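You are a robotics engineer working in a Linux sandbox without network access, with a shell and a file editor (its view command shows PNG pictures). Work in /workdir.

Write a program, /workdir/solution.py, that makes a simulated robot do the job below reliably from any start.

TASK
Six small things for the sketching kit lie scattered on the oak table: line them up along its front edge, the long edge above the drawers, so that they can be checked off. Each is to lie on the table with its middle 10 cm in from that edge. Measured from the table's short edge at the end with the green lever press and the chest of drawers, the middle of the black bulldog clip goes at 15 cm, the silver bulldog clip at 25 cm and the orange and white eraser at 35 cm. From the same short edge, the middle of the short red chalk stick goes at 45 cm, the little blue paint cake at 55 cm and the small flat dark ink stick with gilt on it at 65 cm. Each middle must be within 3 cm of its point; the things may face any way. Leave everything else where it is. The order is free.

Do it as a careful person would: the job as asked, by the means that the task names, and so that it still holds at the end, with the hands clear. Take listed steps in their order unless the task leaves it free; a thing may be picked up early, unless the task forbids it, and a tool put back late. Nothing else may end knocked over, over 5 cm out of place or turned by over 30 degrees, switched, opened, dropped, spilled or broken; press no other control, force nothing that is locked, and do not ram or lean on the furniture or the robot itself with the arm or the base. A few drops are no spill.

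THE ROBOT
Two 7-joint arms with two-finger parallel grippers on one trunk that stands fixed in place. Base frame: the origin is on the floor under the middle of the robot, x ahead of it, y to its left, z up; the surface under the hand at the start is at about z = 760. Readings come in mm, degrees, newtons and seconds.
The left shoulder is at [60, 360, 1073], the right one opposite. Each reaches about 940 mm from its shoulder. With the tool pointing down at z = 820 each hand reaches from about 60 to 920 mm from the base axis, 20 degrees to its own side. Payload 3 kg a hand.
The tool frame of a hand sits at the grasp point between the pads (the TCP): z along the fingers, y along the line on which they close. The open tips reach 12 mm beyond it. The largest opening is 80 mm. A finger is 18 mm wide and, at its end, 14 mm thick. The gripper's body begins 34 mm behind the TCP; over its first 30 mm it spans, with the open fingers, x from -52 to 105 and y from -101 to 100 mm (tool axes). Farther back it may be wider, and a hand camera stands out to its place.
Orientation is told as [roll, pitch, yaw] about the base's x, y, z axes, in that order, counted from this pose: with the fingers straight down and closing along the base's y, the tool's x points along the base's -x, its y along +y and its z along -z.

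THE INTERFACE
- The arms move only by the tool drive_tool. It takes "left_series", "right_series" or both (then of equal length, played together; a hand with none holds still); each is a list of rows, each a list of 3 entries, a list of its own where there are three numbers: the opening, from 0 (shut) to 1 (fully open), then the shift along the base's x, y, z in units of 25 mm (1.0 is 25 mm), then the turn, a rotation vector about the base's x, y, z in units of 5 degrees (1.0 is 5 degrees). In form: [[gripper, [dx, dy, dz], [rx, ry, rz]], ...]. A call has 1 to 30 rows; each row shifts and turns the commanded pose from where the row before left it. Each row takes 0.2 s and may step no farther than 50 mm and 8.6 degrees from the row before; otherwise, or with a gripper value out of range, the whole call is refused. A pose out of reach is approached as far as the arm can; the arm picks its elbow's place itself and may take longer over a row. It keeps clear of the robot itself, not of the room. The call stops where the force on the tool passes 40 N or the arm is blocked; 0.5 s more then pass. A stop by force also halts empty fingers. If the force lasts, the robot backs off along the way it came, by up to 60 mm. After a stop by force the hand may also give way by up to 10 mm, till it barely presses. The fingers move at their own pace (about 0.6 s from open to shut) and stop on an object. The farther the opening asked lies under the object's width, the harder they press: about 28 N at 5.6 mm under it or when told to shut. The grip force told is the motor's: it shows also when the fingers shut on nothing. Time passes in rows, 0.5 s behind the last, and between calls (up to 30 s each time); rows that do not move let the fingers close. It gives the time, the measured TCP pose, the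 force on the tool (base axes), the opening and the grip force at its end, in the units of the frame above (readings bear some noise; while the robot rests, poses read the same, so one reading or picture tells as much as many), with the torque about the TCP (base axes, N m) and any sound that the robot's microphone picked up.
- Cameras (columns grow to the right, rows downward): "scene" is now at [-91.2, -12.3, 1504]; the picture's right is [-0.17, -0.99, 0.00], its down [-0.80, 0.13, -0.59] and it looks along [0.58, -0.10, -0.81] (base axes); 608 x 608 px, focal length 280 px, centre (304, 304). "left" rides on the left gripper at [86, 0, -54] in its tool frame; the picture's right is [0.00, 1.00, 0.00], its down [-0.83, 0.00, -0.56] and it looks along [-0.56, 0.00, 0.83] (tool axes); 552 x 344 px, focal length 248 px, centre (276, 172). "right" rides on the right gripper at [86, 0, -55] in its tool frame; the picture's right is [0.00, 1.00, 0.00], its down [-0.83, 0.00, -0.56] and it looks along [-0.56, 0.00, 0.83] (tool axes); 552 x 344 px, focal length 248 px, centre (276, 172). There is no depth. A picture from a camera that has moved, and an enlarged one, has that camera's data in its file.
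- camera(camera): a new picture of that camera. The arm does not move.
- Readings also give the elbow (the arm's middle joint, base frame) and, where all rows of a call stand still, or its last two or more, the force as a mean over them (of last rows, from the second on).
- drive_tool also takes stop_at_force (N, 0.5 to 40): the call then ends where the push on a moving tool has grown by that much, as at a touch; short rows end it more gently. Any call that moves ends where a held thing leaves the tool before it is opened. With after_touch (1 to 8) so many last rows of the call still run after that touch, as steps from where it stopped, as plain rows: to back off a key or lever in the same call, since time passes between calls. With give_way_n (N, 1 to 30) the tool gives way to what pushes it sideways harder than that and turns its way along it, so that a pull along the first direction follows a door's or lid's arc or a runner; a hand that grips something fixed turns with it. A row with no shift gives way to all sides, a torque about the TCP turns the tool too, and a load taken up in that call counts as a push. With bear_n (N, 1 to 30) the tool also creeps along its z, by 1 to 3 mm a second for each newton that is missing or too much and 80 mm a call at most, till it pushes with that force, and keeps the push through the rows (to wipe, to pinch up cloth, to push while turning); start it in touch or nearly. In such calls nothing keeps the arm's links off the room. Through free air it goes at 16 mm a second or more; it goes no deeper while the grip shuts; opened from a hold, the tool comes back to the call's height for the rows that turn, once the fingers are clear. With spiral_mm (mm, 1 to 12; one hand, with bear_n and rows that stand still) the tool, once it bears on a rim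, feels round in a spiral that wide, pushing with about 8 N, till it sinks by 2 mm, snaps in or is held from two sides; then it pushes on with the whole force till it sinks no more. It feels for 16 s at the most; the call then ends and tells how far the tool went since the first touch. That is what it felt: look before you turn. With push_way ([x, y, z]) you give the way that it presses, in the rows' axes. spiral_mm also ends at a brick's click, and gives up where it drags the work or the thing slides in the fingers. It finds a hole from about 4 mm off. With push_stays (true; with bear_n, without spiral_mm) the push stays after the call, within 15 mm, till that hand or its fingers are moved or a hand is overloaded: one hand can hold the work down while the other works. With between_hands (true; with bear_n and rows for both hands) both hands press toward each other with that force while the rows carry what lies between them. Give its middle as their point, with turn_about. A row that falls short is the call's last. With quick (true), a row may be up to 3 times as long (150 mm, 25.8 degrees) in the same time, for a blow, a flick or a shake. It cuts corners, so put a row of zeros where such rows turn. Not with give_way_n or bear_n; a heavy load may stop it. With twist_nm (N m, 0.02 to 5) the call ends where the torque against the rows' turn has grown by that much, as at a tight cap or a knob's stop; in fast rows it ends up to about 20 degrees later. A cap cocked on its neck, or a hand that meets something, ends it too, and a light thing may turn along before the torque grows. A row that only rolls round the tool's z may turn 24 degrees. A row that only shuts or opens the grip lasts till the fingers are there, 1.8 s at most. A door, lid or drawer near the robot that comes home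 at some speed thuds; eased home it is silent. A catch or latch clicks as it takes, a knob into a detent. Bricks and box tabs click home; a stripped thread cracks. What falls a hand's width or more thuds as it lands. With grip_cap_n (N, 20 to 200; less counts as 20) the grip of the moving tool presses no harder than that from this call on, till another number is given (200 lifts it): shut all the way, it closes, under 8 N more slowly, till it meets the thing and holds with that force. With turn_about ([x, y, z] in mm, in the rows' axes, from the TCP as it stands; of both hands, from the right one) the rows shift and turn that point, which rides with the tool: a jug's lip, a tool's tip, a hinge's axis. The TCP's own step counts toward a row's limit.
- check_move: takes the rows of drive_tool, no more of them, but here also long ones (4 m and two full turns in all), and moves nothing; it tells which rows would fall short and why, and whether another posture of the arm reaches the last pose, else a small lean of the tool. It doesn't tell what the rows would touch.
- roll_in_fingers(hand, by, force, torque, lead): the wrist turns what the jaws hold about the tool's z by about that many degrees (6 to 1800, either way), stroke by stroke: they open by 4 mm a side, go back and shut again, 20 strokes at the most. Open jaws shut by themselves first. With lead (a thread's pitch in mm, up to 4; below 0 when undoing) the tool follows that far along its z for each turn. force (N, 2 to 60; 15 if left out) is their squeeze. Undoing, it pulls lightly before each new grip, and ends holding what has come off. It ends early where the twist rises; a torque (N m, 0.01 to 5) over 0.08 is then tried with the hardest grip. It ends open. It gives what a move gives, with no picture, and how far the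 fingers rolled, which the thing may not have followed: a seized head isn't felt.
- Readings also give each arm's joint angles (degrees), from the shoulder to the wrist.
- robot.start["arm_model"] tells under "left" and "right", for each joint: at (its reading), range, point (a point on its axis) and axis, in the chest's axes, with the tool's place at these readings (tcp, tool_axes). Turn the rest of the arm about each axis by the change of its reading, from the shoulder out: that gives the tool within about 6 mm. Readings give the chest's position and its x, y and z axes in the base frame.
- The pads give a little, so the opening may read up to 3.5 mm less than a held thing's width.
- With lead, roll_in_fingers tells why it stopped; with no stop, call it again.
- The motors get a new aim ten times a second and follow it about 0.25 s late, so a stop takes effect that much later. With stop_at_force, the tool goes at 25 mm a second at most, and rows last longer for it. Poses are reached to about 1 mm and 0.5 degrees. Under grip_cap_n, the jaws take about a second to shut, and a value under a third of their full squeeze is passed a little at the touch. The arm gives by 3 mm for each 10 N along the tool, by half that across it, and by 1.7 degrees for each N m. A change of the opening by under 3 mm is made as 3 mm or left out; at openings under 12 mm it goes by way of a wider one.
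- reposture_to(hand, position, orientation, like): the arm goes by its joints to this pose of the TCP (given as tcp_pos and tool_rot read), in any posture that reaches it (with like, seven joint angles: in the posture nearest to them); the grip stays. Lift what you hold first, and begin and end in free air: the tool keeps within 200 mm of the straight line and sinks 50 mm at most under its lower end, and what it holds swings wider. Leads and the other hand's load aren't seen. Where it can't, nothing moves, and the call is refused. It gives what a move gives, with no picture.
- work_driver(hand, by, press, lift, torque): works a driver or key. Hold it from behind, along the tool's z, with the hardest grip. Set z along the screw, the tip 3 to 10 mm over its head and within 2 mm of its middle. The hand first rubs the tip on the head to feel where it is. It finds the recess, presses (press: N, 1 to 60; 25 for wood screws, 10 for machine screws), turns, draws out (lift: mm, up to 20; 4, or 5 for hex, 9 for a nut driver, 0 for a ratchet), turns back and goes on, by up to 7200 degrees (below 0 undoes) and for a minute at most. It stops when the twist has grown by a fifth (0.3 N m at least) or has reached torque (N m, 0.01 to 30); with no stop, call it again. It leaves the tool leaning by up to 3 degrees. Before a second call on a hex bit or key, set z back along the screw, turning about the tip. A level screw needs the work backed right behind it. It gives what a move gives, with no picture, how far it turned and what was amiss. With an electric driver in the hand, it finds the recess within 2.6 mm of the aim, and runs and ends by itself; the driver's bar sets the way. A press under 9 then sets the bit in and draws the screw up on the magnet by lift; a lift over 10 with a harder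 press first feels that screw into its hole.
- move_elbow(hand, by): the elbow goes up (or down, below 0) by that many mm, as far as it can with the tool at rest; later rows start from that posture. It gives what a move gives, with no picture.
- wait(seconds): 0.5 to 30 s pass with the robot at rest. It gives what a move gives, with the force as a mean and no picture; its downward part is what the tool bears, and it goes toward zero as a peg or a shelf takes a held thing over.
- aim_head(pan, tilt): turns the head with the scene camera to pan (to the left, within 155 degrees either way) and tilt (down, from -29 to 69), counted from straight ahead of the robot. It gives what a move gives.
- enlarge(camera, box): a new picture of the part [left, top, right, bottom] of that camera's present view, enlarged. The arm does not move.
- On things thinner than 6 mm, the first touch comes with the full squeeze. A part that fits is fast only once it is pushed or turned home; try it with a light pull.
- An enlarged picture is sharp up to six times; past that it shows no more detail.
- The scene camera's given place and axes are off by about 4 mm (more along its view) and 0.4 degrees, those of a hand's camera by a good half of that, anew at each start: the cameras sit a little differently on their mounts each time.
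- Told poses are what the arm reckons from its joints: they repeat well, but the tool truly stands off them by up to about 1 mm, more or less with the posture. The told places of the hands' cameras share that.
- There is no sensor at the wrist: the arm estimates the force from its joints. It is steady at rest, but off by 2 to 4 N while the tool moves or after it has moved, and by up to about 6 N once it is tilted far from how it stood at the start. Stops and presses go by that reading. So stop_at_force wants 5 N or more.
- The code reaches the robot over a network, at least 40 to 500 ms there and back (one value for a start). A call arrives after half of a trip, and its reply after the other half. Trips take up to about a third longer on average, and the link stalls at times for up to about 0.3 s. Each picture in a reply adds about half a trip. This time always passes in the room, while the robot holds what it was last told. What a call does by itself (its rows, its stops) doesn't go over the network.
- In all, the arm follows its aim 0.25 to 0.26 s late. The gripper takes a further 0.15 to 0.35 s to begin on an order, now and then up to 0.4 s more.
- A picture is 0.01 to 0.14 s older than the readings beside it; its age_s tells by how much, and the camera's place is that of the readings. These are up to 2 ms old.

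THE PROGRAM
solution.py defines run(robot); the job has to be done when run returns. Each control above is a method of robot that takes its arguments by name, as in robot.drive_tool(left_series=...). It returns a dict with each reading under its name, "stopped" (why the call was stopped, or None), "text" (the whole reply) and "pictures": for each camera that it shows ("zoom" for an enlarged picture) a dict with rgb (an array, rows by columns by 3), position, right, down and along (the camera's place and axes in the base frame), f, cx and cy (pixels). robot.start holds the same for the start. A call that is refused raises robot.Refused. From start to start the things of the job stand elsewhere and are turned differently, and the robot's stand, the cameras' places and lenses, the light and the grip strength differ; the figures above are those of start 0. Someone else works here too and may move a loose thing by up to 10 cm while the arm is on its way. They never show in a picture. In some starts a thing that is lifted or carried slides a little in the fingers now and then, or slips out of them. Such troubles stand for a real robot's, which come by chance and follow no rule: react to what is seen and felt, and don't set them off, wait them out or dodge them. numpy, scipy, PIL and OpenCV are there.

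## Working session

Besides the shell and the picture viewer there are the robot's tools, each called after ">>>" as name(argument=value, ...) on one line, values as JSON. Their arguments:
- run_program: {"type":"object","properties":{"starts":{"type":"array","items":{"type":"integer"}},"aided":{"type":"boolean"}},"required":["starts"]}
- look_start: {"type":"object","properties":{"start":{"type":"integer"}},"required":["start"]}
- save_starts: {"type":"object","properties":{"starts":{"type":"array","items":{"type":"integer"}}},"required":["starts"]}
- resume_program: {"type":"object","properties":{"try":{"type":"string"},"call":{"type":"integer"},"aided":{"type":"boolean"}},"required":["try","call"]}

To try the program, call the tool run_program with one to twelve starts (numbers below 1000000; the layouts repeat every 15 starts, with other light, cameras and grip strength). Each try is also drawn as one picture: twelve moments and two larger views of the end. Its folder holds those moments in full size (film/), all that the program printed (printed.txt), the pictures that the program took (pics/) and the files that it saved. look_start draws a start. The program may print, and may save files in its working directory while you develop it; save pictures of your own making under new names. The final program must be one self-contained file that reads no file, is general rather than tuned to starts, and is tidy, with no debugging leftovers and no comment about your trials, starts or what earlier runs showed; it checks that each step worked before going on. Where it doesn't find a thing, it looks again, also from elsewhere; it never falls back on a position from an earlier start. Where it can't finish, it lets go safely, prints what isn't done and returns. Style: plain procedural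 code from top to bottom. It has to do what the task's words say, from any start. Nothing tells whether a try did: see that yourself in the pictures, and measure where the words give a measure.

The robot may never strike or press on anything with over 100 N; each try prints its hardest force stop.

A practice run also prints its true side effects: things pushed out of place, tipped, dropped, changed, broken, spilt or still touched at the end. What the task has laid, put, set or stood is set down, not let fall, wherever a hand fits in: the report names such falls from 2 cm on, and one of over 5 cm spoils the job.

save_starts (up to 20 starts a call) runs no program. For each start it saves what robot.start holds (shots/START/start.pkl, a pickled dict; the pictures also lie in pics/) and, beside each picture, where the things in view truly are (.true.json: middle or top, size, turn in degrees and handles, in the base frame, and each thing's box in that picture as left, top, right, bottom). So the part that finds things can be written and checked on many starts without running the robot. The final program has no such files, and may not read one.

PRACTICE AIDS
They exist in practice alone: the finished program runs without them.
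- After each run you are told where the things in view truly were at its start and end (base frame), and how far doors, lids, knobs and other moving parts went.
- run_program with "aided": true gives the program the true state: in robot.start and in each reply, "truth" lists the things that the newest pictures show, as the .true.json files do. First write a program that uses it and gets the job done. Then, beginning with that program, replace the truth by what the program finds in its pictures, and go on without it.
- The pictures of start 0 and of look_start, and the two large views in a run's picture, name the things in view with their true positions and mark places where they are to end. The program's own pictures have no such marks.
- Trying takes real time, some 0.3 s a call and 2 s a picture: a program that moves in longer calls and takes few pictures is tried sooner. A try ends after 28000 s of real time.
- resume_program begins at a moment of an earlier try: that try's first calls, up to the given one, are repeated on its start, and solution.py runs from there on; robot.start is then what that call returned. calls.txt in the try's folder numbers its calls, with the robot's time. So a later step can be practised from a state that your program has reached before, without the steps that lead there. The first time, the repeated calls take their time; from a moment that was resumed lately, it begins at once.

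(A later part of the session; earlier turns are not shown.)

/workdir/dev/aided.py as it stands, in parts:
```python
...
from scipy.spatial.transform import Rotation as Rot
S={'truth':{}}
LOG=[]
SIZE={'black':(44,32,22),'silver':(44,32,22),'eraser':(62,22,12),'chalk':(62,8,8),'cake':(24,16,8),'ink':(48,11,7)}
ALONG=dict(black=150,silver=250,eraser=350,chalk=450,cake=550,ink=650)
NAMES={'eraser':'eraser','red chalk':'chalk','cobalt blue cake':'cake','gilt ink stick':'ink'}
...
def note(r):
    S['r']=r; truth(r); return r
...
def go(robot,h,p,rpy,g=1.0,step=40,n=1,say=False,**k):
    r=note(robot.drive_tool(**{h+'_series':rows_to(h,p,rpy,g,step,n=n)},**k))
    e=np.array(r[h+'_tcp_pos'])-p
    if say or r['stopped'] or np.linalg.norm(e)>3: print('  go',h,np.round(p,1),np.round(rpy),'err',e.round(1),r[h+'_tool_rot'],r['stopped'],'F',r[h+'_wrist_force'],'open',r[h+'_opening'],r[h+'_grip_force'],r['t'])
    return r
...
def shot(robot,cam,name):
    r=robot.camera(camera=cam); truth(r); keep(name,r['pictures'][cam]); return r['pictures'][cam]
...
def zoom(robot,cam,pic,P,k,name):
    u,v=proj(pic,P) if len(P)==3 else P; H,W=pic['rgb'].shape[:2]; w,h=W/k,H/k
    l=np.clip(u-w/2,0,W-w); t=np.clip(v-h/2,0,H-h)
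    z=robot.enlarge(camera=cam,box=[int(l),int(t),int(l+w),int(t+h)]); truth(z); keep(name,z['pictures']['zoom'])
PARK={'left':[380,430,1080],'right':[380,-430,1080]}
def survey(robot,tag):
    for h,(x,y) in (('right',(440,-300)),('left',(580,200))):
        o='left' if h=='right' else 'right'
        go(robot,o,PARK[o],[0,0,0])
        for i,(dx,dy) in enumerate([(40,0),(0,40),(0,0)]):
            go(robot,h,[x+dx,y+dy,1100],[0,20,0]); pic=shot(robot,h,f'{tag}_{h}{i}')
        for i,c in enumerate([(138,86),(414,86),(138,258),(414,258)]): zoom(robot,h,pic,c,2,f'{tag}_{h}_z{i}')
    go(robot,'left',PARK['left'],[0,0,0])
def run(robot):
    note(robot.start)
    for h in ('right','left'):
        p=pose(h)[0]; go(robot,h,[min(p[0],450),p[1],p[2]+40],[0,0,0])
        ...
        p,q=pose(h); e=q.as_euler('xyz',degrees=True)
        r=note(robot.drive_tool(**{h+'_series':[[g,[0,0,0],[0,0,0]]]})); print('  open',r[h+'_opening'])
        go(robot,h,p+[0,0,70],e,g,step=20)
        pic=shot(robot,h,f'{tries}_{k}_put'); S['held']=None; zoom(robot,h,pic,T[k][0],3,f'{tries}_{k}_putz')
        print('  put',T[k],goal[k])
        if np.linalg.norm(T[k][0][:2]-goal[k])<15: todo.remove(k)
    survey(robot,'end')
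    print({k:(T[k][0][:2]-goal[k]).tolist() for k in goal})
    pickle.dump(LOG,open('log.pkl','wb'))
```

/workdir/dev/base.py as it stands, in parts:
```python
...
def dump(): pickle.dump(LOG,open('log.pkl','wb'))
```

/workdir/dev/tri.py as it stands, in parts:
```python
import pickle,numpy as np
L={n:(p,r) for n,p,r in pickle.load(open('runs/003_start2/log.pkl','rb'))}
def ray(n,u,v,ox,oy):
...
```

```bash
cd /workdir; d=$(ls -d runs/* | tail -1); cat $d/printed.txt | cut -c1-190 | head -50
```

```text
{'eraser': (array([636.,  42., 766.]), -90.0, 0), 'chalk': (array([477., 113., 764.]), -90.0, 0), 'cake': (array([551., 185., 764.]), 64.0, 0), 'ink': (array([824., 253., 764.]), 0.0, 0), 'b
black right [ 519. -191.  765.] -45.0
MOVED black [ 519. -191.  765.] (array([ 498., -132.,  765.]), -65.0, 0)
  go right [ 494.6 -124.7  800. ] [  0.   0. -65.] err [-0.7  0.7  0.7] [0.0, 0.2, -64.5] None F [0.3, 0.9, -2.3] open 44.1 0.1 43.1
  go right [ 494.6 -124.7  780. ] [  0.   0. -65.] err [ 0.4 -0.4 -0.2] [0.1, 0.2, -65.1] None F [0.9, 0.9, 0.4] open 44.1 0.1 44.8
  go right [ 494.6 -124.7  766. ] [  0.   0. -65.] err [ 0.7 -0.3  6.4] [0.0, 0.1, -65.1] stopped in row 7 (right hand): the force on the tool changed by as much as was asked; the commanded 
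  go right [ 494.6 -124.7  773.9] [  0.   0. -65.] err [-0.2 -0.4 -0.5] [-0.3, -0.2, -65.1] None F [0.0, -0.7, -0.1] open 44.1 0.1 48.2
  shut [494.6, -124.7, 773.6] 31.2 25.3 [-0.7, -0.4, 0.0] None
  go right [ 494.6 -124.7  803.9] [  0.   0. -65.] err [-0.4 -0.1 -0.1] [0.0, 0.0, -64.7] None F [-0.2, 1.4, -2.3] open 31.2 24.5 51.5
  held (array([ 498., -132.,  796.]), -65.0, 0)
  go right [ 497.  -300.   803.9] [0 0 0] err [0.5 0.6 0.3] [0.1, -0.1, -0.5] None F [0.6, 1.5, -0.8] open 31.2 24.7 54.9
  carried (array([ 506., -299.,  796.]), -1.0, 0)
  go right [ 497.  -300.   773.9] [0 0 0] err [0.2 0.2 0.8] [0.0, -0.1, 0.5] None F [0.8, 0.0, 0.5] open 31.2 24.6 57.8
  open 44.5
  put (array([ 505., -300.,  765.]), 0.0, 0) [ 505. -300.]
silver right [ 605. -274.  765.] 171.0
  go right [ 612.9 -275.3  800. ] [ 0.  0. -9.] err [ 0.7 -0.  -0.2] [-0.2, -0.2, -9.0] None F [-0.3, -0.9, 0.0] open 44.1 0.2 71.6
  go right [ 612.9 -275.3  780. ] [ 0.  0. -9.] err [-0.   0.5  0.1] [0.3, -0.3, -8.9] None F [0.5, 0.2, -1.9] open 44.1 0.0 73.2
  go right [ 612.9 -275.3  766. ] [ 0.  0. -9.] err [-0.9  0.1  6.6] [0.3, -0.2, -9.0] stopped in row 7 (right hand): the force on the tool changed by as much as was asked; the commanded pos
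  go right [ 612.9 -275.3  774.1] [ 0.  0. -9.] err [ 0.5  0.1 -0.8] [-0.1, 0.3, -9.0] None F [-0.4, 0.1, -1.4] open 44.1 0.1 76.7
  shut [613.3, -275.2, 773.3] 31.2 25.3 [-0.4, 0.2, -1.4] None
  go right [ 612.9 -275.3  804.1] [ 0.  0. -9.] err [0.4 0.1 0.9] [-0.1, 0.3, -9.0] None F [-0.6, 0.1, -1.8] open 31.2 24.7 80.1
  held (array([ 605., -274.,  796.]), 171.0, 0)
  go right [ 513.  -200.   804.1] [0 0 0] err [-0.2 -0.5  0. ] [-0.1, -0.4, -0.1] None F [-1.0, 1.0, -0.9] open 31.2 24.4 82.7
  carried (array([ 504., -200.,  795.]), -180.0, 1)
  go right [ 513.  -200.   774.1] [0 0 0] err [-0.6  0.4  0.4] [0.0, 0.1, -0.1] None F [0.6, 0.5, -0.8] open 31.2 25.1 85.5
  open 44.5
  put (array([ 504., -200.,  765.]), -180.0, 0) [ 505. -200.]
eraser left [636.  42. 766.] -90.0
  go left [636.  42. 800.] [  0.   0. -90.] err [-0.2 -0.9  0.1] [-0.1, -0.3, -90.1] None F [1.1, -0.6, 0.2] open 34.6 0.1 105.5
  go left [636.  42. 780.] [  0.   0. -90.] err [-0.3  0.5 -0.8] [0.0, 0.1, -90.0] None F [0.8, -0.6, -0.5] open 34.6 0.0 107.2
  go left [636.  42. 766.] [  0.   0. -90.] err [ 0.2 -0.3  6.3] [0.0, 0.1, -90.0] stopped in row 8 (left hand): the force on the tool changed by as much as was asked; the commanded pose now
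  go left [636.   42.  773.8] [  0.   0. -90.] err [-0.4  0.  -0.3] [0.0, 0.1, -90.0] None F [3.0, -1.9, -0.2] open 34.6 0.0 110.7
  shut [635.6, 41.9, 773.5] 21.3 25.6 [2.8, -1.8, -0.2] None
  go left [636.   42.  803.8] [  0.   0. -90.] err [-0.5  0.   0.2] [0.0, 0.1, -90.0] None F [1.5, 1.2, -1.3] open 21.3 25.2 113.6
  held (array([636.,  42., 796.]), -90.0, 0)
  go left [ 505.  -100.   803.8] [0 0 0] err [1.1 0.4 0.7] [0.1, -0.4, -0.3] None F [2.2, 1.8, -2.6] open 21.3 24.7 117.5
  carried (array([ 506., -100.,  796.]), 0.0, 0)
  go left [ 505.  -100.   773.8] [0 0 0] err [-0.2 -0.8  0. ] [0.2, 0.1, 0.2] stopped in row 7 (left hand): the force on the tool changed by as much as was asked; the commanded pose now lies
  open 34.2
  put (array([ 504., -101.,  766.]), 0.0, 0) [ 505. -100.]
chalk left [477. 113. 764.] -90.0
  go left [477. 113. 800.] [  0.   0. -90.] err [-0.8 -0.5  0.7] [-0.3, 0.1, -90.0] None F [2.1, 1.0, 0.2] open 20.1 0.1 137.7
  go left [477. 113. 780.] [  0.   0. -90.] err [ 0.  -0.2 -0.7] [0.1, -0.1, -90.0] None F [2.1, 0.8, 1.0] open 20.1 0.1 139.4
  go left [477. 113. 766.] [  0.   0. -90.] err [0.  0.1 6.4] [0.1, 0.0, -90.0] stopped in row 8 (left hand): the force on the tool changed by as much as was asked; the commanded pose now li
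  go left [477.  113.  773.9] [  0.   0. -90.] err [ 0.1  0.2 -0.5] [0.1, -0.1, -90.0] None F [3.6, -1.6, -0.6] open 20.1 0.0 143.0
  shut [477.1, 113.1, 773.4] 6.8 25.2 [3.5, -1.5, -0.7] None
  go left [477.  113.  803.9] [  0.   0. -90.] err [0.  0.2 0.5] [-0.3, 0.0, -89.9] None F [2.0, -1.2, -2.0] open 6.8 24.5 145.9
  held (array([477., 113., 795.]), -90.0, 0)
  go left [505.    0.  803.9] [0 0 0] err [0.7 0.4 0.8] [0.0, 0.0, 0.0] None F [-0.2, 0.6, -2.8] open 6.8 25.2 150.0
```

```bash
cd /workdir; cat > dev/show.py <<'E'
import sys,pickle,re,cv2,numpy as np
# show.py run regex cols scale
L=pickle.load(open(sys.argv[1]+'/log.pkl','rb')); cols=int(sys.argv[3]); sc=float(sys.argv[4]) if len(sys.argv)>4 else 1
ims=[(e[0],e[1]['rgb']) for e in L if re.search(sys.argv[2],e[0])]
ims=[(n,cv2.resize(np.ascontiguousarray(i[::-1,::-1] if i.shape[0]<400 else i),None,fx=sc,fy=sc,interpolation=cv2.INTER_AREA)) for n,i in ims]
h=max(i.shape[0] for n,i in ims); w=max(i.shape[1] for n,i in ims); R=(len(ims)+cols-1)//cols
M=np.zeros((R*h,cols*w,3),np.uint8)
for k,(n,i) in enumerate(ims):
    y,x=k//cols*h,k%cols*w; M[y:y+i.shape[0],x:x+i.shape[1]]=i; cv2.putText(M,n,(x+3,y+14),0,.5,(255,255,0),1)
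cv2.imwrite('view/t.png',M[...,::-1])
E
python3 dev/show.py runs/004_start2 'sv_(right2|left2|right_z[01]|left_z[23])|ink_(st3|hov0|hovz0|held|dragged)|black_(hov0|held)' 4 0.8
```

```text
(no output)
```

View /workdir/view/t.png

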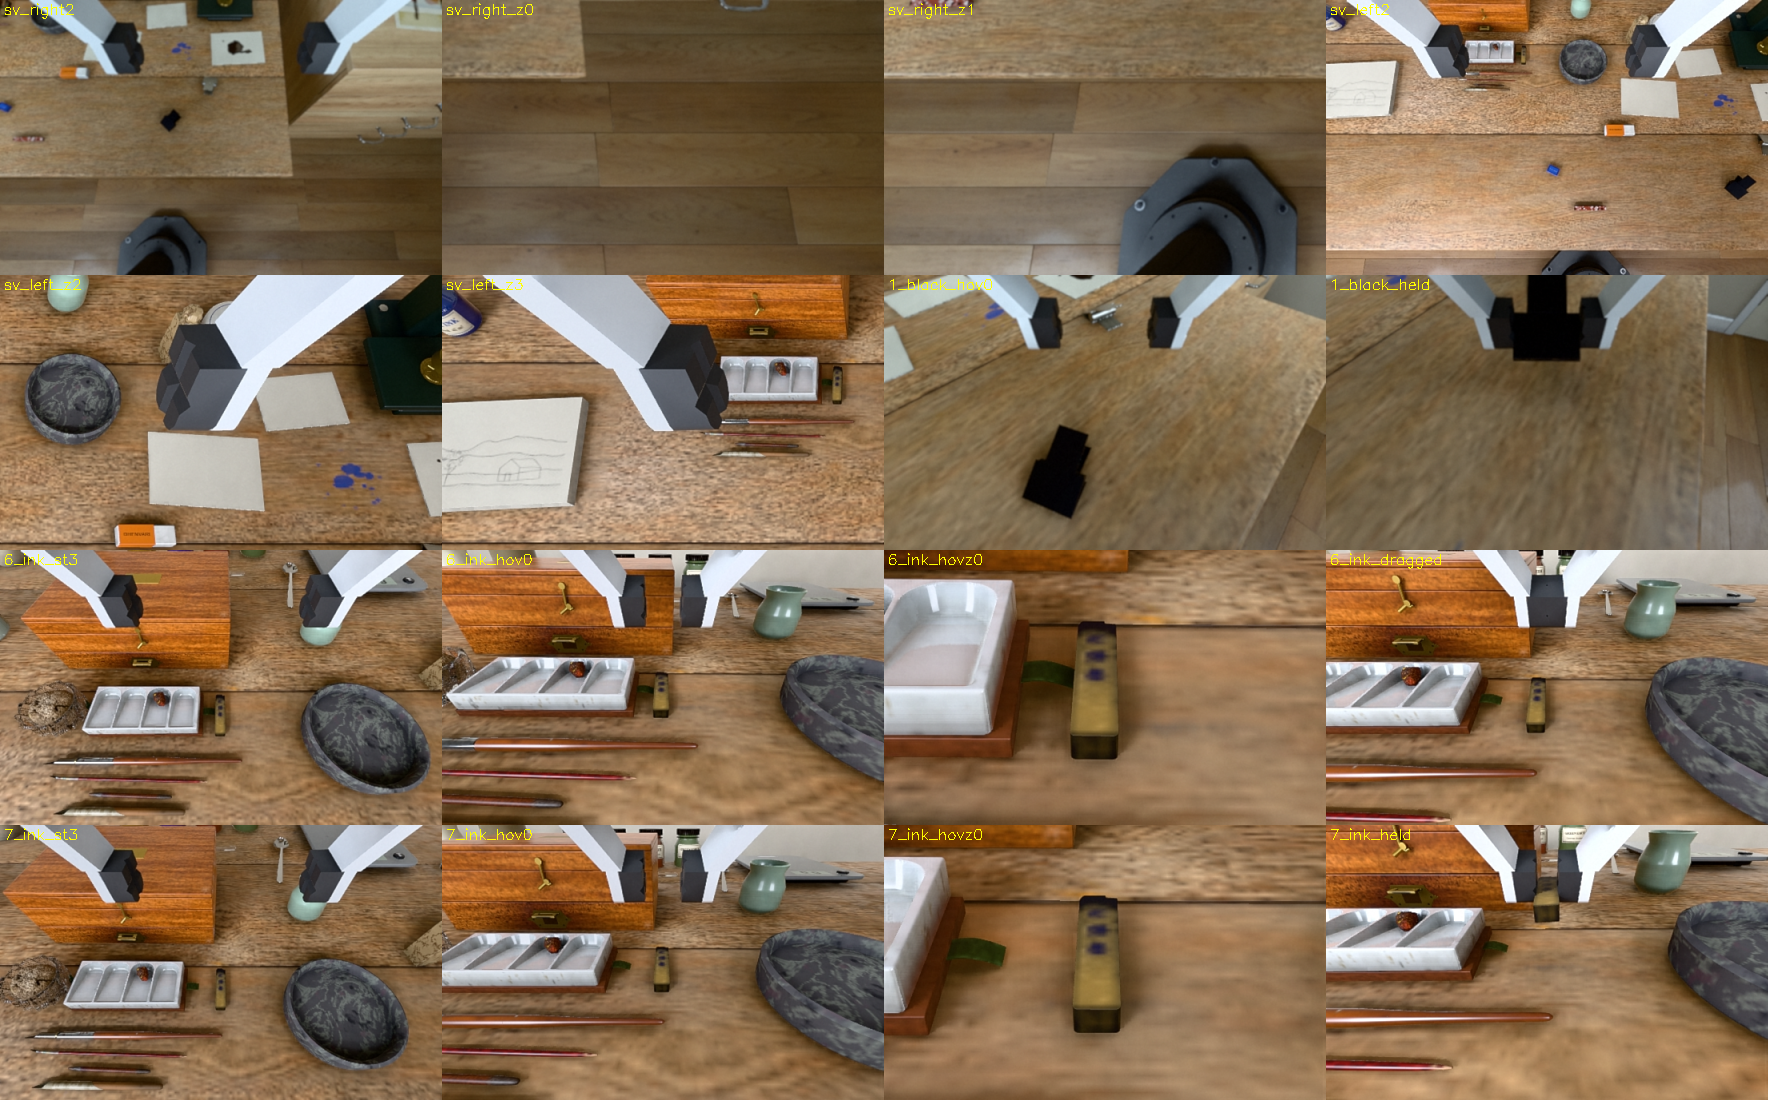

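```bash
cd /workdir; python3 - <<'E'
s=open('dev/aided.py').read()
s=s.replace("""    go(robot,'left',PARK['left'],[0,0,0])
def run""","""    go(robot,'left',PARK['left'],[0,0,0])
    note(robot.aim_head(pan=0,tilt=48)); pic=shot(robot,'scene',f'{tag}_scene')
    for i,P in enumerate([(550,-300,760),(550,0,760),(650,250,760)]): zoom(robot,'scene',pic,P,4,f'{tag}_scene_z{i}')
def run""")
s=s.replace("S={'truth':{}}","""S={'truth':{}}
import builtins
OUT=[]
def print(*a): OUT.append(' '.join(map(str,a)))""")
s=s.replace("    pickle.dump(LOG,open('log.pkl','wb'))","    pickle.dump(LOG,open('log.pkl','wb')); open('out.txt','w').write('\\n'.join(OUT)); builtins.print(tries,OUT[-1])")
open('dev/aided.py','w').write(s)
E
cp dev/aided.py solution.py
```

```text
(no output)
```

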